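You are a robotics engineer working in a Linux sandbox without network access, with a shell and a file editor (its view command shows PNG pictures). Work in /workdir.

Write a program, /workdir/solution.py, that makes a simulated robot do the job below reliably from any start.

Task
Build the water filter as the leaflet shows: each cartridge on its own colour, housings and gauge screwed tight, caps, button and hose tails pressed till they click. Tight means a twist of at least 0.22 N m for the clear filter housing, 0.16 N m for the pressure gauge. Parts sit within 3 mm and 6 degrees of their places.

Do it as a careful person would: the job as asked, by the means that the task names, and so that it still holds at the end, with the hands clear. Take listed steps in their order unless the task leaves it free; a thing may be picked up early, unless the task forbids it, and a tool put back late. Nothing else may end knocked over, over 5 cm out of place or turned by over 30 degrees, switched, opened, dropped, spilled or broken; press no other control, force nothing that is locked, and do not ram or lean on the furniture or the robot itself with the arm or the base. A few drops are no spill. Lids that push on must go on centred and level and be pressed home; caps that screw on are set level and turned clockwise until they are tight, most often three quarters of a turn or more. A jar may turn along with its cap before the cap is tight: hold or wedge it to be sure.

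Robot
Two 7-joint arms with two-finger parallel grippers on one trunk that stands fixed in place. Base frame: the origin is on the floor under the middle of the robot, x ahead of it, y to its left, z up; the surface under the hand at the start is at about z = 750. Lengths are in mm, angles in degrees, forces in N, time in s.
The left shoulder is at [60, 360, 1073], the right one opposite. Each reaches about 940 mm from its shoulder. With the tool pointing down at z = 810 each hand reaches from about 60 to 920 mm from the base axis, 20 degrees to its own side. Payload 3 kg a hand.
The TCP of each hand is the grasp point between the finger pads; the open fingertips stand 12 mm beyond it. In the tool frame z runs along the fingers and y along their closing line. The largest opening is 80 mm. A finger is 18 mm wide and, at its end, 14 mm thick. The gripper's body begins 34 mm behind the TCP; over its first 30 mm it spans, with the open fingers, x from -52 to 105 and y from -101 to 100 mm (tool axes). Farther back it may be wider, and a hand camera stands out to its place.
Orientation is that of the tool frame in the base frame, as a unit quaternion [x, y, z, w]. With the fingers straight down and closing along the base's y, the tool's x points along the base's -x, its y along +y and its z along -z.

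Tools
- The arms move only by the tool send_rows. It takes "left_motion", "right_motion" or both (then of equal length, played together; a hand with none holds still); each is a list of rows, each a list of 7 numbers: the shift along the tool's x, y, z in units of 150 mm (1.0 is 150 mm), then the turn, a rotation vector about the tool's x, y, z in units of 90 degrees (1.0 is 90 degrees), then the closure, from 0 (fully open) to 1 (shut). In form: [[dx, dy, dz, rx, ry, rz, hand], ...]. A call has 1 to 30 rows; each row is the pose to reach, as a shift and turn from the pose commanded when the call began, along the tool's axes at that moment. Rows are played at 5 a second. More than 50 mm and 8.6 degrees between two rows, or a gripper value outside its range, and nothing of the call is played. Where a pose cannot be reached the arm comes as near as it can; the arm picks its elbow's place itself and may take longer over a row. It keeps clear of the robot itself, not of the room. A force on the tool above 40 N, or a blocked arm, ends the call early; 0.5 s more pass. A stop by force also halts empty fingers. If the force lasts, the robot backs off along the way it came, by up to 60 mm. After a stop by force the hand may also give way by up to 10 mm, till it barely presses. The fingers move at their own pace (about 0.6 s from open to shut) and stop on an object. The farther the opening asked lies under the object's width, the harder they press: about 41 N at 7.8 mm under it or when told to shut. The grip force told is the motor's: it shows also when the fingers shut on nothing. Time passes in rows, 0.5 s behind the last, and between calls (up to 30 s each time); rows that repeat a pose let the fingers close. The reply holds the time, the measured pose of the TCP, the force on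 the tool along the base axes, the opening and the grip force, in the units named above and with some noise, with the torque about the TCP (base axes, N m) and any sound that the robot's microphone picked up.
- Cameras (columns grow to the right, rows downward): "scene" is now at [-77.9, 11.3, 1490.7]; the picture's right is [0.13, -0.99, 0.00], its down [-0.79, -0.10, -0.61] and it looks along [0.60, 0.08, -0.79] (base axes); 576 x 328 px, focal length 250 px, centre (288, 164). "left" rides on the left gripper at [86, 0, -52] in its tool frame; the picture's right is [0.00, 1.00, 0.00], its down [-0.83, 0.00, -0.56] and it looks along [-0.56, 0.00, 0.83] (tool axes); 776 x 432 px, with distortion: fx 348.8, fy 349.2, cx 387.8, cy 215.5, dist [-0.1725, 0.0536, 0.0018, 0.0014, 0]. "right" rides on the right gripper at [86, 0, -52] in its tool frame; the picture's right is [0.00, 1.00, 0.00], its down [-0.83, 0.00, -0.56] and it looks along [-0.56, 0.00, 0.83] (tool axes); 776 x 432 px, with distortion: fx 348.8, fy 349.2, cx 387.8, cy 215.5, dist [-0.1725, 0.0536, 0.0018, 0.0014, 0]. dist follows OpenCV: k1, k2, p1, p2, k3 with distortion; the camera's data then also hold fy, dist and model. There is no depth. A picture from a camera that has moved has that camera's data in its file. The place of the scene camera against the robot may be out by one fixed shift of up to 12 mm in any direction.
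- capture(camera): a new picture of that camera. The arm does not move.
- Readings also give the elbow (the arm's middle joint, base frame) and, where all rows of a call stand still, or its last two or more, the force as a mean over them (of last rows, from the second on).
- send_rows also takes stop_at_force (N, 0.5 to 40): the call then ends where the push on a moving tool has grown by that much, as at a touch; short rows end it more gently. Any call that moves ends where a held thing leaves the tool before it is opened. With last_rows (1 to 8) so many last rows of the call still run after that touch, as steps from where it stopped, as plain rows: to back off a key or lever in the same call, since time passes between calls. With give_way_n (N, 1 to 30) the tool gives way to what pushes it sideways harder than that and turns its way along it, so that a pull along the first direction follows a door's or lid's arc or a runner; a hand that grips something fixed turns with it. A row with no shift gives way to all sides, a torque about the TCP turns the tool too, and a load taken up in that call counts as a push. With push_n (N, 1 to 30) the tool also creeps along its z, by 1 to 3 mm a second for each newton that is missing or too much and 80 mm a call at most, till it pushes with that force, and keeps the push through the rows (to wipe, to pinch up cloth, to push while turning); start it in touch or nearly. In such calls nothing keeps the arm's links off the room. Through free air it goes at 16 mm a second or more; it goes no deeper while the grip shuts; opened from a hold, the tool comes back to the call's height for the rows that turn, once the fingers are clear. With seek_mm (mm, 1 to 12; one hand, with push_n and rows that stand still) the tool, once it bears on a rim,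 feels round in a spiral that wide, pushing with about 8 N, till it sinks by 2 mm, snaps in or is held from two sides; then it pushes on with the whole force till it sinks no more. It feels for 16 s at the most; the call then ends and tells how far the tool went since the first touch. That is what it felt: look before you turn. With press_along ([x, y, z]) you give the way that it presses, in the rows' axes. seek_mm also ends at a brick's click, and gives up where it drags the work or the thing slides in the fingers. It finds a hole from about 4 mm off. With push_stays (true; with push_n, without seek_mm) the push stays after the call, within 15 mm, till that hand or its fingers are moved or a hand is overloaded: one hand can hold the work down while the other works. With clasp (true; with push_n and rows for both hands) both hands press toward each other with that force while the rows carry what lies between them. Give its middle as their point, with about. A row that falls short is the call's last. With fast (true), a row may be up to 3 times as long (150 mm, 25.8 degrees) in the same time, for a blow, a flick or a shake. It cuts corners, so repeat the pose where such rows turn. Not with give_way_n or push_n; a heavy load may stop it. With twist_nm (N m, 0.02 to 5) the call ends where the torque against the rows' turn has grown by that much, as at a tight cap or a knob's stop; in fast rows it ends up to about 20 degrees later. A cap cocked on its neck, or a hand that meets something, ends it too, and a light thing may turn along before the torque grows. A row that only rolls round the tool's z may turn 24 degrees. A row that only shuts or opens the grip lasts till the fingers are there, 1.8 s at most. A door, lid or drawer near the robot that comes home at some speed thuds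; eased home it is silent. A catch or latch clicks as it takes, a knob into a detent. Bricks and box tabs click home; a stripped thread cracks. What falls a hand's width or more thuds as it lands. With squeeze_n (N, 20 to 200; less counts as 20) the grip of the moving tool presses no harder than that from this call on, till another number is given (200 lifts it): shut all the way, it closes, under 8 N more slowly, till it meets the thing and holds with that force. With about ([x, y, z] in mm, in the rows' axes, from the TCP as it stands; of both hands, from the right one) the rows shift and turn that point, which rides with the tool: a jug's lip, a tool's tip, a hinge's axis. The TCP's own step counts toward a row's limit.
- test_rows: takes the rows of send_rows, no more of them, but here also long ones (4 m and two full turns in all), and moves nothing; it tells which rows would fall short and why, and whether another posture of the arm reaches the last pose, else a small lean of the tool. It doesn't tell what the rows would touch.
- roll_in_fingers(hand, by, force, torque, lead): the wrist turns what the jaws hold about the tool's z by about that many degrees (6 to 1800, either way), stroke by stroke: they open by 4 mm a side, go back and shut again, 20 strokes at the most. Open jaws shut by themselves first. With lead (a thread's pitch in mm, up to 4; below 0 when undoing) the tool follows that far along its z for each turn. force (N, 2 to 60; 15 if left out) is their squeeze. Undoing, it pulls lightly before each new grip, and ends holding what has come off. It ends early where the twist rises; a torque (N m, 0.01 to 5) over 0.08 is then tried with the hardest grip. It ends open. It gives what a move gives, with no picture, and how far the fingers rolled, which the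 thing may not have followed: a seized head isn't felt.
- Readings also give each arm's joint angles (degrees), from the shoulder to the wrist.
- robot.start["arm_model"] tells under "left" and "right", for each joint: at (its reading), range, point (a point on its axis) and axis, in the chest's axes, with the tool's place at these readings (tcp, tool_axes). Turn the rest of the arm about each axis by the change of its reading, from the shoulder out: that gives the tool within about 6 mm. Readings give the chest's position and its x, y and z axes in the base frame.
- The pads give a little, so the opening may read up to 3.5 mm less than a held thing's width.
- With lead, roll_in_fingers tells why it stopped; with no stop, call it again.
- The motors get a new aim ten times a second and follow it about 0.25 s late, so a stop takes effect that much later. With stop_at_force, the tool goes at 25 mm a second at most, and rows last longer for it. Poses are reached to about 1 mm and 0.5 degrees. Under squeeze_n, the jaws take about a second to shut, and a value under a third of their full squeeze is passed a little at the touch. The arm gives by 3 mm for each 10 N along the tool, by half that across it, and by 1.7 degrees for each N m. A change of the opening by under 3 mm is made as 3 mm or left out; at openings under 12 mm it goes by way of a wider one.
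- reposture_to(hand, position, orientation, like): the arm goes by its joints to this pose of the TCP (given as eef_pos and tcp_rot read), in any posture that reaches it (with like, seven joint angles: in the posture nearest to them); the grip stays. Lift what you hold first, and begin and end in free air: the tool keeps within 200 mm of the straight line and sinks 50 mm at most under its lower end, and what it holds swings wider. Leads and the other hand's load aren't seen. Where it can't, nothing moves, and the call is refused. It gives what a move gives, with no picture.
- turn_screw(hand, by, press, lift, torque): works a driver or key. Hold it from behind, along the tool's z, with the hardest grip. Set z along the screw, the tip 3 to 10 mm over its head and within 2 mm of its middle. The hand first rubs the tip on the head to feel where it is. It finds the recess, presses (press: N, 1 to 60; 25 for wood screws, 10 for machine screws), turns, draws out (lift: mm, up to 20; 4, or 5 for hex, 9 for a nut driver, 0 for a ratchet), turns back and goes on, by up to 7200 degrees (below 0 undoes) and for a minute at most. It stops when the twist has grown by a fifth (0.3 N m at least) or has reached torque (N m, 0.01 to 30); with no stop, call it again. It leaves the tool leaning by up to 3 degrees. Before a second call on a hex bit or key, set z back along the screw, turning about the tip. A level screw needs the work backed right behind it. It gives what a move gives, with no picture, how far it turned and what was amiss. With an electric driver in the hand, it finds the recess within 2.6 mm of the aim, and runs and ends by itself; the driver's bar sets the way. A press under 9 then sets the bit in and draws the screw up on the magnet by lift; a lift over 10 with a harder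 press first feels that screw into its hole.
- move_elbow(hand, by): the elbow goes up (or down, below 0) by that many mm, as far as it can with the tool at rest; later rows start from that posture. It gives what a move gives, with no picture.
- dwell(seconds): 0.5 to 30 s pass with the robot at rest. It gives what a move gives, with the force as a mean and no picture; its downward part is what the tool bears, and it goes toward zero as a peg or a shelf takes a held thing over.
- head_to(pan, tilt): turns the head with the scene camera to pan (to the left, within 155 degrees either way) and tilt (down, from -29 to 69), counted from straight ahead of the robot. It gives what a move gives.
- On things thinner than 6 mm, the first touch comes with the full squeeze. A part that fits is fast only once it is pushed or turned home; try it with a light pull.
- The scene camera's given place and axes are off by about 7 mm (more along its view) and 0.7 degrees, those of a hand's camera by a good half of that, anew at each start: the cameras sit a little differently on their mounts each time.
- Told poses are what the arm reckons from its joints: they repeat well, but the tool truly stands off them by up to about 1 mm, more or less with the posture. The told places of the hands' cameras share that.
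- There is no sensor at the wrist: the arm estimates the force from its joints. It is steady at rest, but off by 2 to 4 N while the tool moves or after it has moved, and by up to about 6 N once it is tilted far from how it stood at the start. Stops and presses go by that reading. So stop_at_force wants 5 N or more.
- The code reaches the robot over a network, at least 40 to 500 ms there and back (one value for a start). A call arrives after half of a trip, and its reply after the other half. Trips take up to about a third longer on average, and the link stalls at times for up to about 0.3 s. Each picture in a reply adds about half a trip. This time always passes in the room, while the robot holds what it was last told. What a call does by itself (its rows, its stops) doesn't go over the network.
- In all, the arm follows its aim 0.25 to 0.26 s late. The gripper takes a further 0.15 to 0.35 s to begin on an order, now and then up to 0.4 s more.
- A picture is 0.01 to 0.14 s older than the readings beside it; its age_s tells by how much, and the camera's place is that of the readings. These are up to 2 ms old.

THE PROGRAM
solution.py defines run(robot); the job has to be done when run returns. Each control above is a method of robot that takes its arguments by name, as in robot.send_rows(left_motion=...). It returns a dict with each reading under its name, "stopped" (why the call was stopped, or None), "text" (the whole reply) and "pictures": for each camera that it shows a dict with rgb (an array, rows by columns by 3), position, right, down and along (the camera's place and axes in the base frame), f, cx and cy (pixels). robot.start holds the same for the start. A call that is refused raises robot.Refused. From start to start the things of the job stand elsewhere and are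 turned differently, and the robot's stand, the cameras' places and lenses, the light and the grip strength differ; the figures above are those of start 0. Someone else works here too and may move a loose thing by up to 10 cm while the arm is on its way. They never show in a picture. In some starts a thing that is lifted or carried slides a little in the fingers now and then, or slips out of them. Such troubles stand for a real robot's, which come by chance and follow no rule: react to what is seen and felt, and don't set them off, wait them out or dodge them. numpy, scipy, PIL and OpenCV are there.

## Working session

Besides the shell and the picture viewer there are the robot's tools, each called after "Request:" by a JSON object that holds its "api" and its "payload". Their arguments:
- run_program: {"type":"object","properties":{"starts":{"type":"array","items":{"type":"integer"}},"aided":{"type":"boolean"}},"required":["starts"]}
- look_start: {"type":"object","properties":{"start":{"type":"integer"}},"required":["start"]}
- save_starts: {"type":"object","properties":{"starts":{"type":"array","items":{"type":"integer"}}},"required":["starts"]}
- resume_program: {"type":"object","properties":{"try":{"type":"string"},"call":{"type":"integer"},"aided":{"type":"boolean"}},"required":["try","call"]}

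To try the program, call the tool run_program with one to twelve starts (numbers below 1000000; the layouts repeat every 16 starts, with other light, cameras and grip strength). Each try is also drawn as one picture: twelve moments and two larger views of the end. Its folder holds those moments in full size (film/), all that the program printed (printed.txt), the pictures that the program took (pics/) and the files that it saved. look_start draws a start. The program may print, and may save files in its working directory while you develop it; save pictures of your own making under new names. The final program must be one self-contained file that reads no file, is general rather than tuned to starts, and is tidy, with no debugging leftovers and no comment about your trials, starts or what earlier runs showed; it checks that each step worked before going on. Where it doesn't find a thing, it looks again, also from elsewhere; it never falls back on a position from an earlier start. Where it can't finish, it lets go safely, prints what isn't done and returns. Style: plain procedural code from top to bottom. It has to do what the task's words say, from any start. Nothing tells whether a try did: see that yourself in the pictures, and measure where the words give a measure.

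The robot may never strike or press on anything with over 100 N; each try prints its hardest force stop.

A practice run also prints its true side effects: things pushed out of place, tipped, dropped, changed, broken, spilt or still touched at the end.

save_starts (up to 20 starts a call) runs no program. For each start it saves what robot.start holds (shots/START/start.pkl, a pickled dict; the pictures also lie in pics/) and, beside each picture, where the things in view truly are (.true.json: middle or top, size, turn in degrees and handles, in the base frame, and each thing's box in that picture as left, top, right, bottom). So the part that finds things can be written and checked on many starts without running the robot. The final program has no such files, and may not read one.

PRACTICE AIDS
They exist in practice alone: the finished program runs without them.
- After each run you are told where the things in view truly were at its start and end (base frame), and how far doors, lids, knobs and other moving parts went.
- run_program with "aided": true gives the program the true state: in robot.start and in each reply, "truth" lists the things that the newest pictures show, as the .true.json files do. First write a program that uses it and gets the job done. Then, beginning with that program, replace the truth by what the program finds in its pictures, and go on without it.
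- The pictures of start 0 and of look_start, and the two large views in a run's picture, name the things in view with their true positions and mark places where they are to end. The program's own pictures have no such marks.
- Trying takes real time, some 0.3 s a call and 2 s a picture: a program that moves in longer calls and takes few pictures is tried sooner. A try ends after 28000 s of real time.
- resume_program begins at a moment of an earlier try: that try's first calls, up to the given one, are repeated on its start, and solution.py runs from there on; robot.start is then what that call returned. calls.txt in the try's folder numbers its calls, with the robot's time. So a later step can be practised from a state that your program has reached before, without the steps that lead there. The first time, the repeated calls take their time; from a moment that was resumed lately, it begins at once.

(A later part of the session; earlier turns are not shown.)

```bash
cd /workdir && cat src/f_fit.py src/g_find.py
```

```text
# ---------------------------------------------------------------- fitting shapes to pictures

# Bounds of log(red / green), log(green / blue) and log(brightness), with the mat as the measure of the light.
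TINTS = {
    "blue": (-1.3, -0.2, -1.1, -0.28, -1.5, 1.2), "green": (-1.5, -0.25, 0.2, 1.5, -1.5, 1.2),
    "red": (0.7, 2.0, -0.2, 0.45, -1.5, 1.2), "orange": (0.38, 0.9, 0.45, 1.8, -1.2, 1.2),
    "yellow": (0.0, 0.37, 0.58, 2.6, -1.0, 1.2), "brass": (0.0, 0.47, 0.58, 2.4, -1.3, 1.2),
    "white": (-0.06, 0.18, -0.12, 0.22, -0.05, 1.5), "black": (-0.1, 0.25, -0.2, 0.25, -3.0, -0.55),
    "steel": (-0.15, 0.2, -0.15, 0.3, -0.7, 1.2), "mat": (-0.22, 0.0, -0.2, 0.08, -0.9, 0.45),
    "clear": (-0.32, -0.15, -0.22, 0.0, -0.6, 0.5), "olive": (-0.14, 0.03, 0.03, 0.2, -0.5, 0.5),
    "pale": (-0.13, 0.18, -0.13, 0.22, 0.05, 1.5), "wood": (0.1, 0.6, 0.15, 0.7, -1.0, 1.0), "hole": (-2, 2, -2, 3, -3.0, -0.6),
}
SOFTNESS = np.array([0.1, 0.12, 0.3])


def tints_at(view, px):
    rgb = sample(view["smooth"], px) * S["gain"].get(view["hand"], 1.0) + 6
    return np.log(np.stack([rgb[..., 0] / rgb[..., 1], rgb[..., 1] / rgb[..., 2], rgb.mean(-1) / 96], -1))


def likeness(tints, bounds):
    bounds = np.asarray(bounds)
    return np.clip((np.minimum(tints - bounds[..., ::2], bounds[..., 1::2] - tints) / SOFTNESS).min(-1) + 0.5, 0, 1)


def balance(views, spot):
    """Set each camera's gains so that the mat round this spot gets its usual colour."""
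    points = spot + np.stack(np.meshgrid(np.arange(-120, 60, 6), np.arange(-300, 330, 6), 0), -1).reshape(-1, 3)
    for hand in {view["hand"] for view in views}:
        rgb = np.concatenate([sample(view["smooth"], project(view, points))[in_picture(view, project(view, points))]
                              for view in views if view["hand"] == hand]) + 1
        grey = np.abs(np.log(rgb[:, 0] / rgb[:, 2]) + 0.2) < 0.35
        S["gain"][hand] = np.array([80, 90, 100]) / np.median(rgb[grey] if grey.any() else rgb, 0)


def screens(view, things):
    """The solids that may hide something from this camera: the things and its own fingers."""
    tubes, boxes = solids(things)
    return tubes, boxes + [("finger", view["tcp"], view["tool_axes"], np.subtract(low, 1.0), np.add(high, 1.0))
                           for low, high in finger_boxes(view["gap"])]


def edge_points(eye, tubes, boxes):
    """Points on the rims and sides of solids, with the edge's direction and the solid's number."""
    points, along, owner = [], [], []
    for n, (_, foot, axis, inner, outer, length) in enumerate(tubes):
        toward, side, _ = frame(axis, eye - foot + 1e-3).T
        for radius in (inner, outer)[inner == 0:]:
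            angle = np.linspace(0, 2 * np.pi, int(10 + radius), endpoint=False)[:, None] + 0.1
            for z in (0, length)[length < 1:]:
                points.append(foot + axis * z + radius * (toward * np.cos(angle) + side * np.sin(angle)))
                along.append(side * np.cos(angle) - toward * np.sin(angle))
        steps, lean = np.arange(2, length - 1, 2.5 + length / 25)[:, None], min(outer / abs((eye - foot) @ toward), 1)
        for sign in (-1, 1):
            points.append(foot + axis * steps + outer * (toward * lean + side * sign * np.sqrt(1 - lean ** 2)))
            along.append(axis + 0 * steps)
        owner += [n] * (sum(map(len, points)) - len(owner))
    for n, (_, p, rot, low, high) in enumerate(boxes):
        k = int(high[0] == HALF_X)
        steps = np.arange(low[k] + 4, high[k], 9.0)[:, None]
        for across in (low[1 - k], high[1 - k]):
            for z in (low[2], high[2]):
                points.append(p + rot[:, k] * steps + rot[:, 1 - k] * across + rot[:, 2] * z)
                along.append(rot[:, k] + 0 * steps)
        owner += [n - len(boxes)] * (sum(map(len, points)) - len(owner))
    return np.concatenate(points), np.concatenate(along), np.array(owner)


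def outline(view, thing, hiding):
    """The thing's edges that this camera sees: points, outward normals, colours, and which of them are mere shading."""
    tubes, boxes = solids([thing])
    points, along, owner = edge_points(view["eye"], tubes, boxes)
    keep = in_picture(view, project(view, points), 6)
    points, along, owner = points[keep], along[keep], owner[keep]
    tubes, boxes = tubes + hiding[0], hiding[1] + boxes
    owner = owner % (len(tubes) + len(boxes))
    colours = np.array([solid[0] for solid in tubes + boxes] + ["none"])
    far, normal = np.linalg.norm(points - view["eye"], axis=1), unit(np.cross(along, points - view["eye"]))
    aside = normal * (far / view["focal"][0])[:, None]
    met, depth = cast(view["eye"], np.concatenate([points + k * aside for k in (-0.4, 0.4, -2.5, 2.5)]), tubes, boxes)
    met, depth = met.reshape(4, -1), depth.reshape(4, -1)
    flip = met[0] != owner
    met, normal = np.where(flip, met[[1, 0, 3, 2]], met), np.where(flip[:, None], -normal, normal)
    seen, hidden = colours[met], far - np.where(flip, depth[[1, 0]], depth[:2])
    crease = (met == owner).all(0) & (hidden < 1.5).all(0) & (thing["kind"] not in ("base", "ring"))
    keep = (met[0] == owner) & (seen[0] != seen[1]) & (hidden[1] < 3) & (seen[2] == seen[0]) & (seen[3] != "finger") | crease
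    return points[keep], normal[keep], seen[0][keep], (crease | (seen[0] == "steel"))[keep]


def measure(view, points, normal, colours, shading, reach):
    """For each edge point: how far out (mm) the picture has the edge, px per mm there, and how well it shows (0 to 1)."""
    px = project(view, points)
    out = project(view, points + normal) - px
    scale, steps = np.linalg.norm(out, axis=1), np.arange(-reach - 2, reach + 2.1, 0.5)
    line_px = px[:, None] + (out / scale[:, None])[:, None] * steps[:, None]
    like = likeness(tints_at(view, line_px), np.array([TINTS[c] for c in colours])[:, None])
    rgb = sample(view["smooth"], line_px)
    slope = np.linalg.norm(rgb[:, 5:-3] - rgb[:, 3:-5], axis=-1)
    contrast = np.linalg.norm(rgb[:, 6:-2] - rgb[:, 2:-6], axis=-1) / (np.linalg.norm(rgb[:, 4:-4], axis=-1) + 20)
    beyond = np.where(shading[:, None], np.where(colours[:, None] == "steel", 0.7, like[:, 8:]), 1.15 - like[:, 8:])
    worth = np.minimum(contrast, 0.25) * 4 * (0.15 + like[:, :-8]) * beyond / 1.32
    steps, rows = steps[4:-4], np.arange(len(px))
    best = (worth * np.exp(-0.5 * (steps / reach) ** 2) * (slope + 1) ** 0.3).argmax(1)
    best = np.where(np.abs(steps - steps[best, None]) < 1.1, slope, 0).argmax(1)
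    return peak_centre(slope, steps, best) / scale, scale, worth[rows, best]


def others(thing, view):
    """The solids in front of which or behind which the thing may lie in this view."""
    span = lambda one: np.degrees((height_of(one["kind"]) / 2 + (125 if one["kind"] == "base" else 30))
                                  / np.linalg.norm(middle(one) - view["eye"]))
    return screens(view, [other for other in S["things"] if other is not thing and span(other) + span(thing)
                          > angle_between(middle(other) - view["eye"], middle(thing) - view["eye"])])


def displace(thing, pivot, shift, rot):
    thing["p"], thing["rot"] = pivot + shift + rot @ (thing["p"] - pivot), rot @ thing["rot"]


def fit(thing, views, spread, axes=np.eye(3), reaches=(8, 5, 3, 2, 2)):
    """Move the thing so that its edges lie on the pictures' edges. The spread (mm and degrees, in these axes) tells
    how far it may be from where it is thought to be. Notes the share of its outline that was found, and the evidence."""
    hiding, whole = [others(thing, view) for view in views], np.zeros(6)
    both = np.kron(np.eye(2), axes)
    prior = both @ np.diag(np.array(spread, float) ** -2) @ both.T
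    thing.update(score=0.0, evidence=0.0)
    for reach in reaches:
        pivot, rows = middle(thing), [np.zeros((0, 9))]
        for view, screen in zip(views, hiding):
            points, normal, colours, shading = outline(view, thing, screen)
            if len(points):
                out, scale, worth = measure(view, points, normal, colours, shading, reach)
                jac = np.hstack([normal, np.radians(np.cross(points - pivot, normal))])
                rows.append(np.column_stack([jac * scale[:, None], out * scale, worth, shading]))
        rows, step = np.concatenate(rows), np.zeros(6)
        jac, miss, worth, clear = rows[:, :6], rows[:, 6], rows[:, 7], rows[:, 8] == 0
        if clear.sum() < 6:
            return thing
        for width in (1.0, 0.6, 0.4, 0.3):
            weight = worth / (1 + ((miss - jac @ step) / (width * reach)) ** 2) ** 2
            step = np.linalg.solve(jac.T @ (jac * weight[:, None]) + prior, jac.T @ (weight * miss) - prior @ whole)
        displace(thing, pivot, step[:3], from_rotvec(step[3:]))
        whole += step
    found = worth * np.exp(-0.5 * (miss - jac @ step) ** 2)
    thing.update(score=float(found[clear].sum() / (clear.sum() + 4)), evidence=float((found - np.where(clear, 0.3, 0.12)).sum()))
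    return thing


# ---------------------------------------------------------------- finding things

CELL = 3.0
LEVELS = np.array([761.0, 771.0, 783.0, 840.0, 897.0])
# The ways a thing can rest: the tilt of its axis and the number of headings to try.
RESTS = {"base": [(0, 72)], "ring": [(0, 1)], "pin": [(0, 1)], "cap": [(0, 1), (90, 6)], "button": [(0, 1), (90, 6)],
         "tail": [(100, 18), (0, 1)], "gauge": [(0, 1), (57, 12), (90, 12), (180, 1)], "housing": [(90, 60), (0, 1)],
         **{colour: [(0, 1), (90, 36)] for colour in COLOURS}}


def cells(low, high):
    """A grid over the bench between two corners."""
    return np.stack(np.meshgrid(np.arange(low[0], high[0], CELL), np.arange(low[1], high[1], CELL), indexing="ij"), -1)


def at_level(xy, z):
    return np.concatenate([xy, np.full(np.shape(xy)[:-1] + (1,), z)], -1)


def covered(view, level):
    """Where the picture shows the fingers or a known thing, the base's slab aside if it is under this level."""
    mask = np.zeros(view["rgb"].shape[:2], np.uint8)
    tubes, boxes = ([solid for solid in some if solid[0] != "blue" or level < MAT_Z + SLAB] for some in screens(view, S["things"]))
    shapes = [p + np.stack(np.meshgrid(*np.linspace(low, high, 5).T), -1).reshape(-1, 3) @ rot.T
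              for _, p, rot, low, high in boxes]
    for _, foot, axis, _, outer, length in tubes:
        rim = foot + outer * heading(np.arange(0, 360, 30)) @ frame(axis, [0.6, 0.7, 0.1]).T
        shapes.append(np.concatenate([rim, rim + axis * length]))
    for points in shapes:
        px = project(view, points)
        if in_picture(view, px, -60).any():
            cv2.fillConvexPoly(mask, cv2.convexHull(px[in_picture(view, px, -200)].astype(np.int32)), 1)
    return mask


def votes(views, xy, colour, level):
    """For each cell, how well the pictures agree that this colour is there at this height."""
    total, count = np.zeros((2,) + xy.shape[:2], np.float32)
    for view in views:
        px = project(view, at_level(xy, level))
        seen = in_picture(view, px) & (sample(covered(view, level), px) == 0)
        tints = tints_at(view, px[seen])
        total[seen] += likeness(tints, TINTS[colour]) + (likeness(tints, TINTS["olive"]) if colour == "clear" else 0)
        count[seen] += 1
    return total / np.maximum(count, min(len(views), 2))


def resting(kind, xy, tilt, bearing, floor=MAT_Z):
    thing = new_thing(kind, np.zeros(3), turn(UP, bearing) @ turn([0, 1, 0], tilt))
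    thing["p"] += np.r_[xy - middle(thing)[:2], floor + 7 * (kind == "ring") - lowest(thing)]
    return thing


def stencils(thing):
    """The thing's colours as seen from above, each with its level, as kernels: above 0 inside, below 0 round about."""
    lying_housing = thing["kind"] == "housing" and thing["rot"][2, 2] < 0.5
    tubes, boxes = solids([thing], lying_housing)
    half = int((165 if boxes else height_of(thing["kind"]) / 2 + 40) / CELL) * CELL
    grid = cells((-half, -half), (half + 1, half + 1))
    met, far = cast(np.array([0.1, 0.1, 2e4]), at_level(grid, MAT_Z).reshape(-1, 3), tubes, boxes)
    met, top = met.reshape(len(grid), -1), 2e4 - far.reshape(len(grid), -1)
    colours = np.array([solid[0] for solid in tubes + boxes] + ["none"])[met]
    for colour in set(colours.ravel()) - {"none", "steel", "hole"}:
        inside = (colours == colour).astype(np.uint8)
        grown = [cv2.dilate(inside, cv2.getStructuringElement(cv2.MORPH_ELLIPSE, (k, k))) for k in (3, 9)]
        band, z = grown[1] - grown[0], np.median(top[inside > 0]) - (22 if lying_housing else 7)
        if inside.sum() > 4:
            yield colour, LEVELS[np.abs(LEVELS - z).argmin()], inside / inside.sum() - band / band.sum()


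def guesses(views, xy, kind, floor):
    """Spot by spot, the likeliest first: the poses from which to fit a thing of this kind."""
    maps, poses, scores = {}, [], []
    for tilt, number in RESTS[kind]:
        kernels = list(stencils(resting(kind, np.zeros(2), tilt, 0)))
        maps.update({(colour, level): votes(views, xy, colour, level + floor - MAT_Z)
                     for colour, level, _ in kernels if (colour, level) not in maps})
        for bearing in np.arange(number) * 360 / number:
            size = len(kernels[0][2])
            spin = cv2.getRotationMatrix2D((size // 2, size // 2), bearing, 1)
            shares = [cv2.filter2D(maps[colour, level], -1, cv2.warpAffine(kernel, spin, (size, size)))
                      for colour, level, kernel in kernels]
            scores.append((np.mean(shares, 0) + np.min(shares, 0)) / 2)
            poses.append((tilt, bearing))
    scores = np.array(scores)
    best = scores.max(0)
    for _, p, rot, low, high in S["leaflet"]:
        local = (at_level(xy, MAT_Z) - p) @ rot
        best[(local[..., 2] < high[2] + 15) & (local[..., 1] > low[1] + 20) & (local[..., 1] < high[1] - 20)] = -1
    while best.max() > 0.06:
        apart = np.linalg.norm(xy - xy.reshape(-1, 2)[best.argmax()], axis=-1)
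        local, spots, starts = scores[:, apart < 10], xy[apart < 10], []
        for tilt, number in RESTS[kind]:
            own = [k for k, pose in enumerate(poses) if pose[0] == tilt]
            first, ways = int(local[own].max(1).argmax()), 2 if number > 12 else 6
            starts += [resting(kind, spots[local[k].argmax()], *poses[k], floor)
                       for k in {own[(first + number * i // ways) % number] for i in range(ways)} if local[k].max() > 0.4 * local.max()]
        yield starts
        best[apart < 18] = -1


def best_views(thing, views):
    """The nearest pictures that have the thing in them."""
    seen = [view for view in views if in_picture(view, project(view, middle(thing)), 12)
            and np.linalg.norm(view["eye"] - middle(thing)) < 650]
    return sorted(seen, key=lambda view: np.linalg.norm(view["eye"] - middle(thing)))[:4]


def inside(thing, point):
    local = (point - middle(thing)) @ thing["rot"]
    if thing["kind"] == "base":
        return abs(local[0]) < HALF_X and abs(local[1]) < HALF_Y and local[2] < 0
    return np.hypot(*local[:2]) < radius_of(thing["kind"]) and abs(local[2]) < height_of(thing["kind"]) / 2 + 2


def over_base(point):
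    return (np.abs((point - S["base"]["p"]) @ S["base"]["rot"])[:2] < (HALF_X + 10, HALF_Y + 10)).all()


def plausible(thing, floor):
    """Whether a thing could rest like this: not in the air, not in the bench, and not inside another."""
    if floor > MAT_Z:
        if not (over_base(middle(thing)) and TABLE_Z < lowest(thing) < floor + 20):
            return False
    elif not TABLE_Z - 5 < lowest(thing) < MAT_Z + (16 if thing["kind"] == "ring" else 6):
        return False
    return not any(inside(other, middle(thing)) or inside(thing, middle(other)) for other in S["things"] if other["kind"] != "pin")


def find(views, xy, kind, wanted, floor=MAT_Z):
    """Note up to so many more things of this kind that these pictures show over this grid, the clearest first."""
    spread, tried = (10, 10, 3, 1, 1, 5) if kind == "base" else (8, 8, 5, 15, 15, 15), []
    for _, starts in zip(range(3 * wanted + 3), guesses(views, xy, kind, floor) if wanted > 0 else ()):
        tried += [fit(thing, best_views(thing, views), spread, reaches=(9, 7, 5, 3, 2))
                  for thing in starts if len(best_views(thing, views)) > 1]
    S["tried"] = tried  #DEV
    taken = []
    for thing in sorted(tried, key=lambda thing: -thing["evidence"]):
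        if len(taken) < wanted and thing["evidence"] > 3 and thing["score"] > 0.33 and plausible(thing, floor):
            taken.append(thing)
            S["things"].append(thing)
    return taken


def find_leaflet(points):
    """The leaflet on its stand, as the leaning plane on which most of the raised features lie."""
    points, best, dice = points[points[:, 2] > 815], [], np.random.default_rng(0)
    for _ in range(300 * (len(points) > 30)):
        a, b, c = dice.choice(points, 3)
        normal = unit(np.cross(b - a, c - a))
        on = points[np.abs((points - a) @ normal) < 4]
        best = on if len(on) > len(best) and 0.3 < abs(normal[2]) < 0.7 else best
    if len(best) > 25:
        centre = best.mean(0)
        normal = np.linalg.svd(best - centre, full_matrices=False)[2][2]
        axes = frame(normal * np.sign(normal[2]), UP)
        left, right = np.percentile((best - centre) @ axes[:, 1], [2, 98])
        foot, across = (TABLE_Z - centre[2]) / axes[2, 0], (left + right) / 2
        S["leaflet"] = [("leaflet", centre, axes, [foot, across - 250, -5], [foot + 310, across + 250, 8])]
```

```bash
cd /workdir && cat src/h_clear.py src/i_look.py
```

```text
# ---------------------------------------------------------------- keeping clear

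# The hand's body, the box on its back, the camera and the wrist: lower and upper corners in the tool's axes.
HAND_BOXES = [((-24, -102, -60), (24, 102, -34)), ((-32, -102, -100), (32, 102, -60)), ((-52, -14, -82), (-28, 14, -42)),
              ((20, -16, -98), (110, 16, -48)), ((-52, -52, -240), (52, 52, -100))]
FAR = 30.0          # gaps wider than this are all alike
BLOCKED = 100.0     # the cost of a pose for each loose thing that has to be moved out of its way


def filled(low, high, step):
    """Points all through a box."""
    sides = [np.linspace(a, b, int(np.ceil((b - a) / step)) + 1) for a, b in zip(low, high)]
    return np.stack(np.meshgrid(*sides), -1).reshape(-1, 3)


def skin(thing):
    """Points on the thing's outside."""
    tubes, boxes = solids([thing], True)
    points = [p + filled((*low[:2], high[2]), high, 12) @ rot.T for _, p, rot, low, high in boxes]
    for _, foot, axis, _, outer, length in tubes:
        rim = outer * heading(np.linspace(0, 360, int(8 + outer / 2), endpoint=False)) @ frame(axis, [0.6, 0.7, 0.1]).T
        points += [foot + axis * z + rim for z in np.linspace(0, length, int(length / 12) + 2)] + [foot + axis * length + rim / 2]
    return np.concatenate(points)


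def obstacles(ignore=()):
    """Points on all that stands about, each lot with its thing if that is a loose part, else with None."""
    follow()
    lots = [(thing if thing["on"] is None and thing["kind"] in END_GRIP else None, skin(thing))
            for thing in S["things"] if not any(thing is other for other in ignore)]
    lots += [(None, p + filled((*low[:2], high[2]), high, 14) @ rot.T) for _, p, rot, low, high in S["leaflet"]]
    return lots + [(None, points) for points in S["fixtures"]]


def load_boxes(hand):
    """A box round what the hand holds, in the tool's axes."""
    if not held(hand):
        return []
    points = skin(new_thing(held(hand)["kind"], *held(hand)["local"]))
    return [(points.min(0), points.max(0))]


def gaps(points, boxes, p, rot):
    """For each pose of the tool, the gap between its boxes and the points."""
    low, high = np.array(boxes, float).transpose(1, 0, 2)
    points = points[((points > p.min(0) - 300) & (points < p.max(0) + 300)).all(1)]
    local = (points - p[:, None]) @ rot
    pose, point = np.nonzero(((local > low.min(0) - FAR) & (local < high.max(0) + FAR)).all(-1))
    near, gap = local[pose, point][:, None], np.full(len(p), FAR)
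    np.minimum.at(gap, pose, np.linalg.norm(np.maximum(np.maximum(low - near, near - high), 0), axis=-1).min(1))
    return gap


def underside(boxes, rot):
    """For each attitude of the tool, the height of its boxes' lowest corner over the TCP."""
    return (np.array(boxes, float) * rot[:, None, None, 2]).min(2).sum(-1).min(-1)


def rate(hand, p, rot, boxes, lots, approach=60.0):
    """The cost of each pose, reached along the fingers (infinite if it can't be), and the loose thing in its way."""
    q, awkward = postures(hand, np.concatenate([p, p - approach * rot[:, :, 2]]), np.concatenate([rot, rot]))
    wrist, cost = forward(hand, q[:len(p)])[2][:, 5], awkward.reshape(2, -1).max(0)
    cost[(p[:, 2] + underside(HAND_BOXES, rot) < MAT_Z + 4) | (wrist[:, 2] < MAT_Z + 80)] = np.inf
    swept, blocker = [(np.subtract(low, (0, 0, approach)), high) for low, high in boxes + HAND_BOXES], [None] * len(p)
    for thing, points in lots:
        gap = np.minimum(gaps(points, swept, p, rot), np.linalg.norm(points[::3] - wrist[:, None], axis=2).min(1) - 75)
        cost += np.where(gap < 3, BLOCKED if thing else np.inf, (np.maximum(20 - gap, 0) / 5) ** 2)
        blocker = [thing if close else before for close, before in zip(gap < 3, blocker)]
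    return cost, blocker


def way_across(hand, p, rot):
    """Poses from the hand's own to this one, as the joints would go."""
    ends = reading(hand, "joint angles"), postures(hand, p, rot)[0][0]
    places, attitudes, _, _ = forward(hand, np.linspace(*ends, 21))
    if np.linalg.norm(places[-1] - p) > 5 or angle_of(attitudes[-1] @ rot.T) > 1.5:
        raise Trouble(f"the {hand} hand does not reach {p.round()}")
    longest = max(np.linalg.norm(np.diff(places, axis=0), axis=1).max() / 40,
                  angle_of(attitudes[1:] @ attitudes[:-1].transpose(0, 2, 1)).max() / 7)
    places, attitudes, _, _ = forward(hand, np.linspace(*ends, int(20 * longest) + 2))
    (places[0], attitudes[0]), places[-1], attitudes[-1] = aimed_pose(hand), p, rot
    return places, attitudes


def travel(hand, p, rot):
    """Go to a pose: up as far as is needed to be clear of all things, across, and down."""
    start, (places, attitudes) = aimed_pose(hand), way_across(hand, p, rot)
    boxes = HAND_BOXES + finger_boxes(max(S["gap"][hand], reading(hand, "opening"))) + load_boxes(hand)
    points = np.concatenate([np.zeros((1, 3))] + [points for _, points in obstacles([held(hand)])])
    needed = np.maximum(places[:, 2], MAT_Z + 20 - underside(boxes, attitudes))
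    count = np.arange(len(places))
    ramp = 20 * np.maximum(np.abs(count - count[:, None]) - 2, 0)
    while True:
        places[:, 2] = (needed - ramp).max(1)
        close = gaps(points, boxes, places, attitudes) < 18
        if not close.any():
            break
        needed[close] = places[close, 2] + 15
    across = list(zip(places, attitudes))
    stopped = send(hand, line(start, across[0]) + across + across[-1:] + line(across[-1], (p, rot)) + [(p, rot)])
    if stopped and np.linalg.norm(reading(hand, "force")) > 10:
        raise Trouble(f"the {hand} hand met something on its way")
    if stopped or not arrived(hand, p, rot):
        high, here = 995 - underside(boxes, attitudes).min(), aimed_pose(hand)
        move(hand, np.r_[here[0][:2], max(high, here[0][2])], here[1])
        go_by_joints(hand, np.r_[p[:2], high], rot)
        move(hand, p, rot)
        if not arrived(hand, p, rot):
            raise Trouble(f"the {hand} hand does not get to {p.round()}")


def park(hand):
    """Take the hand out of the way of the other arm, and give its own arm an easy posture."""
    p = np.array([300, 520 * SIDE[hand], 1120])
    if not arrived(hand, p, DOWN):
        travel(hand, p, DOWN)
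        if np.abs(reading(hand, "joint angles") - postures(hand, p, DOWN)[0][0]).max() > 15:
            go_by_joints(hand, p, DOWN)


# ---------------------------------------------------------------- looking

WANTED = {"base": 1, "ring": 3, "cap": 3, "orange": 1, "black": 1, "housing": 3, "white": 1,
          "button": 1, "gauge": 1, "tail": 2, "pin": 3}
# The views over the bench, for the left hand and mirrored for the right: spot looked at, yaw, lean and distance.
OVERVIEW = [(640, 130, 30, 10, 400), (680, 430, 10, 12, 400), (420, 490, 0, 24, 390), (400, 250, 80, 12, 380),
            (500, 110, -20, 20, 360), (450, 40, -60, 0, 400), (540, 360, -100, 24, 370), (350, 540, -50, 20, 380)]
BENCH = cells((235, -620), (1000, 720))
YAWS = np.arange(0, 360, 15)
FAINT = ("tail", "gauge", "housing")        # shiny or clear, so that less of their outline shows


def look(hand):
    follow()
    return make_view(call("capture", camera=hand)["pictures"][hand], hand)


def viewpoint(hand, spot, yaw, lean, far):
    """The tool's pose from which its camera has this spot in the middle of the picture."""
    rot, (place, axes) = tool_down(yaw, lean), S["mount"][hand]
    return spot - rot @ (place + axes[:, 2] * far), rot


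def overview(shift=0.0):
    views = []
    for hand in HANDS:
        park(OTHER[hand])
        S["gap"][hand], side = 80.0, SIDE[hand]
        for x, y, yaw, lean, far in OVERVIEW:
            pose = viewpoint(hand, np.array([x, y * side, MAT_Z]), (yaw + shift) * side, lean, far)
            if postures(hand, *pose)[1][0] < np.inf:
                travel(hand, *pose)
                views.append(look(hand))
    return views


def refit(thing, views, spread, axes=np.eye(3), starts=(), least=0.32, reaches=(8, 5, 3, 2, 2)):
    """Fit a known thing anew, also from other starting poses. If the pictures don't bear it out, it stays as it was."""
    before, tries = (thing["p"], thing["rot"]), []
    for p, rot in (before, *starts):
        thing.update(p=p, rot=rot)
        tries.append(dict(fit(thing, views, spread, axes, reaches)))
    rivals = [one for one in tries if one["evidence"] > tries[0]["evidence"] + 2 and one["score"] > max(0.9 * tries[0]["score"], 0.2)]
    thing.update(max(rivals, key=lambda one: one["evidence"], default=tries[0]))
    note_fit(thing, before, tries)  #DEV
    if thing["score"] < least * (0.55 if thing["kind"] in FAINT else 1):
        thing["p"], thing["rot"] = before
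        return False
    return True


def reversed_pose(part):
    """The part's pose if it lay the other way round."""
    length = 99.0 if part["kind"] in COLOURS else height_of(part["kind"])
    return part["p"] + part["rot"][:, 2] * length, part["rot"] * (1, -1, -1)


def mind_hole(part, views):
    """Only the hole tells the two ends of a button or a cap apart: see at which end it is."""
    vote, axis = 0.0, part["rot"][:, 2]
    for view in views if part["kind"] in ("button", "cap") else ():
        end = np.sign((view["eye"] - middle(part)) @ axis)
        face = middle(part) + end * axis * height_of(part["kind"]) / 2
        far, facing = np.linalg.norm(view["eye"] - face), abs(unit(view["eye"] - face) @ axis)
        circles = face + np.multiply.outer((0.5, 2.2, 6.8), heading(YAWS) @ part["rot"].T)
        px = project(view, circles)
        if facing > max(0.25, far / 1000) and in_picture(view, px).all():
            if (cast(view["eye"], circles[1], *others(part, view))[1] > far - 5).all():
                light = sample(view["smooth"], px).sum(-1)
                vote -= end * facing / far * (0.72 - np.percentile(light[:2], 25) / (np.median(light[2]) + 1))
    if vote < 0:
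        part["p"], part["rot"] = reversed_pose(part)


def settle(part, views):
    """A part that seems to stand nearly upright on the table, the mat or a puck stands exactly so."""
    mind_hole(part, views)
    floor = min((TABLE_Z, MAT_Z, PUCK_Z)[:2 + (part["kind"] == "ring")], key=lambda z: abs(z - part["p"][2]))
    if part["kind"] in END_GRIP and tilt_of(part) < 9:
        displace(part, middle(part), np.zeros(3), swing(part["rot"][:, 2], UP))
        if abs(part["p"][2] - floor) < 3.6:
            part["p"] = np.r_[part["p"][:2], floor]
        fit(part, views, (3, 3, 0.1, 0.05, 0.05, 0.05), reaches=(4, 2, 2))


def take_stock(views, xy):
    """Check the loose things over this grid against the pictures, drop those that are gone, and find what is missing."""
    assembly = [thing for thing in S["things"] if thing["on"] == "base"]
    for thing in list(S["things"]):
        own, place = best_views(thing, views), middle(thing)[:2]
        if thing["on"] is None and len(own) > 1 and (place > xy[0, 0]).all() and (place < xy[-1, -1]).all():
            if refit(thing, own, (3, 3, 2, 1, 1, 2) if thing["kind"] == "base" else (3, 3, 2, 8, 8, 8), least=0.3):
                settle(thing, own)
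            elif thing["kind"] != "pin":
                forget(thing)
    if not things_of("base"):
        S["things"] = [thing for thing in S["things"] if thing["on"] != "base"]
        find(views, xy, "base", 1)
        S["things"] += assembly
        if not things_of("base"):
            return
    S["base"] = things_of("base")[0]
    follow()
    for kind, number in WANTED.items():
        for thing in find(views, xy, kind, number - len(things_of(kind))):
            settle(thing, best_views(thing, views))
    for kind in S["lost"] - {"base"}:
        if len(things_of(kind)) < WANTED[kind] and kind == S["step"][0] and not seat_taken():
            find_on_seat(views)
        find(views, cells(S["base"]["p"][:2] - 160, S["base"]["p"][:2] + 160), kind, WANTED[kind] - len(things_of(kind)), MAT_Z + SLAB)
    note_stock()  #DEV


def cell_of(points):
    """The indices of the bench's cells under these points."""
    cell = np.clip(np.round((points[..., :2] - BENCH[0, 0]) / CELL).astype(int), 0, np.subtract(BENCH.shape[:2], 1))
    return cell[..., 0], cell[..., 1]


def map_bench(views):
    """Note how much bare mat or table is round each cell, the pucks under the rings, and the large things at the back."""
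    bare = [(votes(views, BENCH, colour, z) > 0.7).astype(np.uint8) for colour, z in (("mat", MAT_Z), ("wood", TABLE_Z))]
    mat, wood = (cv2.distanceTransform(np.pad(cell, 1), cv2.DIST_L2, 5)[1:-1, 1:-1] * CELL for cell in bare)
    pieces, sizes = cv2.connectedComponentsWithStats(cv2.dilate((mat > CELL).astype(np.uint8), np.ones((9, 9))))[1:3]
    corners = cv2.boxPoints(cv2.minAreaRect(cv2.findNonZero(((pieces == 1 + sizes[1:, 4].argmax()) & (mat > CELL)).astype(np.uint8))))
    board = cv2.dilate(cv2.fillConvexPoly(np.zeros_like(bare[0]), corners.round().astype(np.int32), 1), np.ones((7, 7)))
    S["room"], S["floor"] = np.where(board, mat, wood - 25), np.where(board, MAT_Z, TABLE_Z)
    large = cv2.morphologyEx(1 - bare[1], cv2.MORPH_OPEN, np.ones((31, 31))) > 0
    clutter = at_level(BENCH, TABLE_Z + 150)[::5, ::5][(large & (BENCH[..., 0] > BENCH[board > 0][:, 0].max() + 70))[::5, ::5]]
    for _, p, rot, low, high in S["leaflet"]:
        across = (clutter - p) @ rot[:, 1]
        clutter = clutter[(across < low[1] - 60) | (across > high[1] + 60)]
        under = p + filled((low[0] + 40, low[1], 0), (low[0] + 40, high[1], 0), 3) @ rot.T
        across = (under[wood[cell_of(under)] == 0] - p) @ rot[:, 1]
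        if len(across) > 100:
            low[1], high[1] = across.min() - 5, across.max() + 5
    S["fixtures"] = [np.concatenate([clutter, clutter - 70 * UP, np.zeros((1, 3))])]
    S["fixtures"] += [np.r_[ring["p"][:2], MAT_Z + 7] + 28 * heading(YAWS) for ring in things_of("ring") if ring["p"][2] > MAT_Z + 6]


def first_survey():
    views = overview()
    find_leaflet(calibrate(views))
    for attempt in range(3):
        if find(views, BENCH, "base", 1):
            balance(views, things_of("base")[0]["p"] * (1, 0, 1) + (-40, 50, 0))
            take_stock(views, BENCH)
            map_bench(views)
            return
        balance(views, np.array([500, 50, MAT_Z]))
        views += overview(25 * (attempt + 1))
    raise Trouble("the base is not to be seen")


def look_round(spot):
    """Take stock of all that is near a spot, from three sides."""
    spot, lots, options = np.r_[spot[:2], MAT_Z], obstacles(), []
    for hand in HANDS:
        p, rot = (np.array(column) for column in zip(*(viewpoint(hand, spot, yaw, 16, 340) for yaw in YAWS)))
        cost = np.minimum(rate(hand, p, rot, finger_boxes(80), lots)[0], BLOCKED)
        for first in range(len(YAWS)):
            for apart in (3, 5):
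                three = (first + apart * np.arange(3)) % len(YAWS)
                options.append((cost[three].sum() - apart + 3 * (hand != S["busy"]), hand, three[cost[three] < BLOCKED], p, rot))
    _, hand, chosen, p, rot = min(options, key=lambda option: option[0])
    park(OTHER[hand])
    S["gap"][hand], views = 80.0, []
    for k in chosen:
        travel(hand, p[k], rot[k])
        views.append(look(hand))
    take_stock(views, cells(spot[:2] - 210, spot[:2] + 210))
```

```bash
cd /workdir && cat src/j_take.py src/l_run.py
```

```text
# ---------------------------------------------------------------- taking parts and setting them down

# Grips from a part's end and from its side: the width between the pads, and the TCP's distance from its foot.
END_GRIP = {"button": (18.7, 18.5), "tail": (9.8, 32), "gauge": (37.1, 26), "ring": (5.3, 14.2), "cap": (24.7, 18),
            "housing": (37, 152), **{colour: (32.4, 92) for colour in COLOURS}}
SIDE_GRIP = {"tail": (17.1, (8,)), "housing": (53, (80, 95, 65, 110, 50, 35)), **{colour: (31.6, (45, 58, 32, 20)) for colour in COLOURS}}
RING_WALL = 25.3
HOVER = 60.0
MOST_LEAN = (-28.0, 45.0)       # with the hand low over the bench: the camera downward, and upward


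def grasps(part):
    """The ways to take a part. From the "end" it can be mounted, from the "side" handed over, else only moved."""
    kind, foot, axis, tilt = part["kind"], part["p"], part["rot"][:, 2], tilt_of(part)
    bearing, (width, height), ways = np.degrees(np.arctan2(axis[1], axis[0])), END_GRIP[kind], []
    if kind == "ring":
        for yaw in YAWS:
            aligned = swing(UP, axis) @ tool_down(yaw)
            for n, rot in enumerate((aligned, tool_down(yaw))[:1 + (tilt > 5)]):
                ways += [("end", 2 * n, width, foot + axis * 2.5 + side * RING_WALL * aligned[:, 1] - rot[:, 2] * (height - 2.5), rot)
                         for side in (-1, 1)]
    elif tilt < 9:
        ways = [("end", 0, width, foot + axis * height, swing(UP, axis) @ tool_down(yaw)) for yaw in YAWS]
    elif tilt > 50 and kind in SIDE_GRIP:
        across, heights = SIDE_GRIP[kind]
        for askew in (0, -14, 14, -28, 28) if kind == "tail" else (0,):
            for flip in (0, 180):
                rot = tool_down(bearing + askew + flip)
                ways += [("other" if flip or askew else "side", (askew / 8) ** 2 + n, across, foot + axis * s, rot) for n, s in enumerate(heights)]
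                ways += [("other", (askew / 8) ** 2 + 5, width, foot + axis * 29, rot)] * (kind == "tail")
    else:
        for flip, lean in ((180, max(-tilt, MOST_LEAN[0])), (0, min(tilt, MOST_LEAN[1]))):
            for yaw, askew in [(yaw, 0) for yaw in YAWS[::2]] if tilt > 160 else [(bearing + flip, a) for a in (0, -18, 18)]:
                for share in (1, 0.6, 0.2):
                    rot = tool_down(yaw + askew, lean * share)
                    ways.append(("other", (askew / 8) ** 2 + max(tilt - abs(lean) * share, 0) / 6, width,
                                 foot + axis * (height - 8.5) - rot[:, 2] * 8.5, rot))
    floor = max(lowest(part), (S["base"]["p"][2] + SLAB + 0.5) * (over_base(middle(part)) and middle(part)[2] > MAT_Z + SLAB and lowest(part) > MAT_Z + 20))
    for use, cost, width, p, rot in ways:
        gap = 14.0 if kind == "ring" else width + 15
        tips = p + filled((-9, -gap / 2 - 14, 12), (9, gap / 2 + 14, 12), 9) @ rot.T
        too_low = max(floor + (1.6 if kind == "ring" else 2.5) - tips[:, 2].min(), 0)
        cost += 3 * max((S["floor"][cell_of(tips)] + 1 - tips[:, 2] - too_low).max(), 0) + 8 * too_low * (kind == "ring")
        cost += 25 * sum(np.linalg.norm(p - plan["p"]) < 14 and angle_of(rot @ plan["rot"].T) < 25 for plan in S["failed"])
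        yield dict(part=part, use=use, cost=cost, p=p + UP * too_low, rot=rot, width=width, gap=gap)


def best_grasp(part, afterwards):
    """The cheapest way to take a part, given the cost of what must follow for each hand and kind of grip."""
    every, lots, plans = list(grasps(part)), obstacles([part]), []
    for width, gap in {(way["width"], way["gap"]) for way in every}:
        ways = [way for way in every if way["width"] == width]
        p, rot = (np.array([way[key] for way in ways]) for key in ("p", "rot"))
        for hand in HANDS:
            cost, blocker = rate(hand, p, rot, finger_boxes(gap) + finger_boxes(width), lots)
            cost += 1.0 * (hand != S["busy"]) + angle_of(rot @ DOWN.T) / 120 + np.maximum(-SIDE[hand] * p[:, 1], 0) / 60
            plans += [dict(way, hand=hand, blocker=thing, cost=way["cost"] + more + afterwards.get((hand, way["use"]), 0))
                      for way, more, thing in zip(ways, cost, blocker)]
    return min(plans, key=lambda plan: plan["cost"])


def confirm(part, view):
    """Find a loose part anew in a close picture. A lying cartridge may also be the other way round."""
    starts = [reversed_pose(part)] * (part["kind"] in COLOURS and tilt_of(part) > 50)
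    if not refit(part, [view], (4, 4, 1, 6, 6, 6), starts=starts, reaches=(12, 8, 5, 3, 2)):
        raise Trouble(f"the {part['kind']} is not where it was")
    settle(part, [view])


def check_hold(hand, view, spread):
    """See how the part sits in the fingers. The spread is along and about the tool's axes."""
    part, rot = held(hand), view["tool_axes"]
    ways = (-UP, rot[:, 2])[:1 + (rot[2, 2] > -0.7)]
    slid = [(part["p"] + way * far, part["rot"]) for way in ways for far in (3.5, 7, 12) if spread[2] > 1.2]
    if refit(part, [view], spread, rot, slid, least=0.22):
        mind_hole(part, [view])
    attach(part, hand)


def seize(hand, part, width, slack=0.0):
    """Shut the fingers on a part, which comes to lie midway between the pads."""
    opening = grip(hand, 0, 20 if part["kind"] == "ring" else 200)
    if not width - 2.5 < opening < width + 2.5 + slack:
        grip(hand, width + 12)
        raise Trouble(f"the fingers did not get the {part['kind']}")
    attach(part, hand)
    foot, axes = part["local"]
    axis, along = unit(axes[:, 2] * (1, opening > width + 2.5, 1)), foot @ axes[:, 2]
    aside = np.copysign(RING_WALL - 1.2, foot[1]) * (part["kind"] == "ring")
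    part.update(local=((foot - axes[:, 2] * along) * (1, 0, 1) + axis * along + (0, aside, 0), swing(axes[:, 2], axis) @ axes), width=width)


def pick(plan):
    """Look at a part from just above it and take it. Tells whether it still lay so that the plan held."""
    hand, part = plan["hand"], plan["part"]
    park(OTHER[hand])
    S["gap"][hand], S["spot"] = plan["gap"], middle(part)
    S["failed"].append(plan)
    travel(hand, plan["p"] - plan["rot"][:, 2] * HOVER, plan["rot"])
    confirm(part, look(hand))
    apart = lambda way: np.linalg.norm(way["p"] - plan["p"]) + angle_of(way["rot"] @ plan["rot"].T)
    way = min((way for way in grasps(part) if (way["use"], way["width"]) == (plan["use"], plan["width"])), key=apart, default=None)
    if way is None or apart(way) > 14:
        S["failed"].pop()
        return False
    if feel_to(hand, way["p"], way["rot"]) > 4 and tool_pose(hand)[0][2] > MAT_Z + 15.5:
        raise Trouble(f"the fingers do not get down beside the {part['kind']}")
    if part["kind"] == "ring":
        move(hand, way["p"], way["rot"])
    seize(hand, part, way["width"], 8 * (way["use"] == "other"))
    check_hold(hand, look(hand), (0.8, 0.4, 1.0, 0.3, 0.5 if way["use"] == "end" else 3, 0.3))
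    p, rot = aimed_pose(hand)
    if not pull_free(hand, line((p, rot), (p + UP * 20, rot), 5)):
        let_go(hand)
        raise Trouble(f"the {part['kind']} does not come free")
    S["failed"].pop()
    S["spot"] = None
    return True


def meeting(giver):
    """Where the giver holds its part upright, low over the bench, for the other hand to take it from above."""
    part, taker = held(giver), OTHER[giver]
    (foot, axes), lots, base = part["local"], obstacles([part]), S["base"]["p"]
    p, rot, cost = [], [], []
    for ahead in (0.3, 0.7):
        level = frame([ahead, -SIDE[giver], 0], -UP)
        for x in (420, base[0] - 110, base[0] - 50):
            for y in (0, 90 * SIDE[giver]):
                for z in (920, 960, 1000, 1050, 1100):
                    p.append((x, y, z))
                    rot.append(swing(level @ axes[:, 2], UP) @ level)
                    cost.append((z - 920) / 25 + abs(x - base[0] + 110) / 30)
    p, rot = np.array(p), np.array(rot)
    cost += rate(giver, p, rot, finger_boxes(80) + load_boxes(giver), lots, 110)[0]
    top, down = p + rot @ foot + UP * END_GRIP[part["kind"]][1], np.array([frame(-UP, one[:, 2]) for one in rot])
    cost += rate(taker, top, down, [], lots)[0]
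    if cost.min() >= BLOCKED:
        raise Trouble("there is no room to pass a part from hand to hand")
    return p[cost.argmin()], rot[cost.argmin()]


def hand_over(giver):
    """Stand a part that is held from its side upright, and take it by its end with the other hand."""
    part, taker = held(giver), OTHER[giver]
    (width, height), wide = END_GRIP[part["kind"]], reading(giver, "opening") + 16
    travel(giver, *meeting(giver))
    check_hold(giver, look(giver), (2, 0.4, 1.3, 0.3, 3, 0.3))
    end = lambda: (part["p"] + part["rot"][:, 2] * height, frame(-part["rot"][:, 2], tool_pose(giver)[1][:, 2]))
    S["gap"][taker] = width + 16
    travel(taker, end()[0] + UP * HOVER, end()[1])
    slid = [(part["p"] - UP * far, part["rot"]) for far in (5, 10)]
    if not refit(part, [look(taker)], (2.5, 2.5, 1, 1.5, 1.5, 1.5), starts=slid, least=0.25):
        raise Trouble(f"the {part['kind']} is not seen in the other hand")
    attach(part, giver)
    if feel_to(taker, *end()) > 3:
        raise Trouble(f"the fingers do not get down beside the {part['kind']}")
    follow()
    seize(taker, part, width, 1.0)
    grip(giver, wide)
    back_off(giver, 110)
    check_hold(taker, look(taker), (1.0, 0.4, 1.0, 0.3, 1.5, 0.3))
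    park(giver)
    return taker


def loosen(hand, by):
    """Take the load off the hand, then open it by so much."""
    follow()
    held(hand)["on"] = None
    eased = (0, 0, -0.42 * max(-reading(hand, "force") @ tool_pose(hand)[1][:, 2], 0))
    send_rows(hand, [(eased, np.zeros(3), gap) for gap in (0, reading(hand, "opening") + by)])


def let_go(hand):
    """Open the hand and draw it back. Out of a ring it leans away, so as not to wedge."""
    part = held(hand)
    ring = part["kind"] == "ring"
    loosen(hand, 4 if ring else 12)
    for lean in (6, 14) if ring else (0,):
        p, rot = aimed_pose(hand)
        leaned = turn(np.cross(UP, p - middle(part)), lean) @ rot
        out = p + 13 * (rot - leaned)[:, 2] + UP
        if pull_free(hand, line((p, rot), (out, leaned)) + line((out, leaned), (out - 25 * leaned[:, 2], leaned), 5)):
            return back_off(hand, HOVER - 26)
    raise Trouble(f"the fingers do not come away from the {part['kind']}")


def within_reach(hand, spots):
    """Whether the hand works with ease at these spots on the bench."""
    return np.abs(np.hypot(spots[:, 0] - 60, spots[:, 1] - 360 * SIDE[hand]) - 510) < 230


def set_down(hand, for_both=False):
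    """Put the held part on a free spot: as upright as can be, or lying if it is held from the side."""
    part = held(hand)
    kind, (foot, axes), lots = part["kind"], part["local"], obstacles([part])
    slant, half = np.degrees(np.arctan2(-axes[0, 2], -axes[2, 2])), height_of(kind) / 2
    lying = kind in SIDE_GRIP and bool(abs(slant) > 60)
    rot = np.array([tool_down(yaw, 0 if lying else np.clip(-slant, *MOST_LEAN)) for yaw in YAWS])
    rot = rot[(rot @ axes)[:, 0, 2] > -0.3] if lying else rot[::2]
    under = lowest(new_thing(kind, rot[0] @ foot, rot[0] @ axes))
    boxes = finger_boxes(reading(hand, "opening") + 15) + load_boxes(hand) + [((-125, -102, -98), (125, 102, -48))] * lying
    spots = np.dstack([BENCH, S["floor"]])[::5, ::5][S["room"][::5, ::5] > radius_of(kind) + 10]
    free = cKDTree(np.concatenate([points for _, points in lots])[:, :2]).query(spots[:, :2])[0] - radius_of(kind)
    merit = np.minimum(free, 110) - 0.12 * np.linalg.norm(spots - tool_pose(hand)[0], axis=1)
    merit -= 200 * for_both * ~within_reach(OTHER[hand], spots)
    merit[(free < 15) | ~within_reach(hand, spots)] = -np.inf
    plans = []
    while len(plans) < 6 and merit.max() > -np.inf:
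        spot = spots[merit.argmax()]
        p = spot - (rot @ (foot + axes[:, 2] * half)) * (1, 1, 0) + UP * (0.7 - under)
        ends = cell_of(spot + np.multiply.outer((-half, half), rot @ axes[:, 2]))
        flat = ((S["floor"][ends] == spot[2]) & (S["room"][ends] > 15)).all(0)
        cost = np.where(flat, angle_of(rot @ tool_pose(hand)[1].T) / 120, np.inf)
        if cost.min() < np.inf:
            cost += rate(hand, p, rot, boxes, lots)[0]
        if cost.min() < BLOCKED:
            plans.append((cost.min() - merit.max() / 8, p[cost.argmin()], rot[cost.argmin()]))
        merit[np.linalg.norm(spots - spot, axis=1) < 40] = -np.inf
    if not plans:
        raise Trouble(f"there is no room to set the {kind} down")
    _, p, rot = min(plans, key=lambda plan: plan[0])
    travel(hand, p - rot[:, 2] * 25, rot)
    feel_to(hand, p, rot, step=3)
    let_go(hand)
    if not lying and tilt_of(part) < 45:
        part.update(p=np.r_[middle(part)[:2], p[2] - 0.7 + under], rot=np.eye(3))


# ---------------------------------------------------------------- the job

# The leaflet's steps in their order: the kind of part and its place on the base.
STEPS = ([("button", "button"), ("tail", "in"), ("tail", "out"), ("gauge", "gauge")] + [("ring", colour) for colour in COLOURS]
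         + [(colour, colour) for colour in COLOURS] + [(kind, colour) for kind in ("cap", "housing") for colour in COLOURS])


def next_move(kind, mounts):
    """The plan for the next part to take: one of this kind, or a thing that is in its way."""
    best, afterwards = min(mounts.values(), key=lambda plan: plan["cost"]), {}
    detour = best["cost"] + 30
    for hand in HANDS:
        afterwards.update({(hand, "end"): min(mounts[hand]["cost"], detour), (hand, "other"): detour + 10,
                           (hand, "side"): 5 + min(mounts[OTHER[hand]]["cost"], detour)})
    plan = min((best_grasp(part, afterwards) for part in things_of(kind) if not part["on"]), key=lambda plan: plan["cost"])
    plan["mount"] = plan["use"] != "other" and mounts[plan["hand"] if plan["use"] == "end" else OTHER[plan["hand"]]]["cost"] <= detour
    plan["blocker"] = best["blocker"] or plan["blocker"]
    for _ in range(3):
        if plan["blocker"] and plan["cost"] < np.inf:
            plan = dict(best_grasp(plan["blocker"], {(hand, "other"): 10 for hand in HANDS}), mount=False)
    if plan["blocker"] or plan["cost"] == np.inf:
        raise Trouble(f"no hand can get at the {plan['part']['kind']}")
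    return plan


def free_hands():
    """Leave a held part on its seat if it has entered there, else put it on the bench, and get the hands clear."""
    for hand in (S["busy"], OTHER[S["busy"]]):
        if held(hand) and reading(hand, "opening") < 2:
            forget(held(hand))
        p, rot = aimed_pose(hand)
        if held(hand) and held(hand) is seat_taken():
            let_go(hand)
        elif p[2] < (900 if held(hand) else 1100):
            pull_free(hand, line((p, rot), (p + 50 * (UP if held(hand) else -rot[:, 2]), rot), 5))
    for hand in HANDS:
        if held(hand):
            park(OTHER[hand])
            check_hold(hand, look(hand), (1.5, 0.5, 2, 0.5, 5, 0.5))
            set_down(hand)


def recover():
    """After trouble: get the hands free, and look round where it happened."""
    spot, S["spot"] = tool_pose(S["busy"])[0] if S["spot"] is None else S["spot"], None
    free_hands()
    look_round(spot)


def install(kind):
    """Do one step of the leaflet, clearing the way, standing the part up and starting again as often as need be."""
    trouble, failures = None, 0
    for _ in range(20):
        try:
            if trouble:
                trouble = None
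                recover()
            if not things_of("base") or all(part["on"] for part in things_of(kind)):
                take_stock(overview(20 * failures), BENCH)
            if not things_of("base") or all(part["on"] for part in things_of(kind)):
                raise Trouble(f"the {kind if things_of('base') else 'base'} is not to be seen")
            mounts = {hand: mounting(hand) for hand in HANDS}
            best = min(mounts.values(), key=lambda plan: plan["cost"])
            if seat_taken() and best["cost"] < BLOCKED:
                say(f"PLAN #{DEV['n']} finish", S["step"])  #DEV
                return finish(seat_taken(), best)
            plan = next_move(kind, mounts)
            note_plan(plan)  #DEV
            if pick(plan):
                hand = hand_over(plan["hand"]) if plan["use"] == "side" else plan["hand"]
                if plan["mount"]:
                    return mount(hand)
                set_down(hand, for_both=plan["part"]["kind"] == kind)
        except Trouble as error:
            trouble, failures = error, failures + 1
            note_trouble(error)  #DEV
            if failures > 7:
                raise
            print(f"Trying again because {error}.")
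    raise Trouble(f"the {kind} could not be brought to its seat")


def wind_up():
    """Put down what is still held and take both hands clear."""
    try:
        if any(held(hand) for hand in HANDS):
            free_hands()
        for hand in (S["busy"], OTHER[S["busy"]]):
            park(hand)
    except Trouble as trouble:
        print(f"The hands could not be taken clear: {trouble}.")


def run(robot):
    begin(robot)
    left = list(STEPS)
    try:
        first_survey()
        while left:
            S["step"] = left[0]
            install(left[0][0])
            left.pop(0)
        print("The water filter is built.")
    except Trouble as trouble:
        print(f"Stopped because {trouble}. Not done:", ", ".join(f"{kind} ({place})" for kind, place in left))
    wind_up()
```

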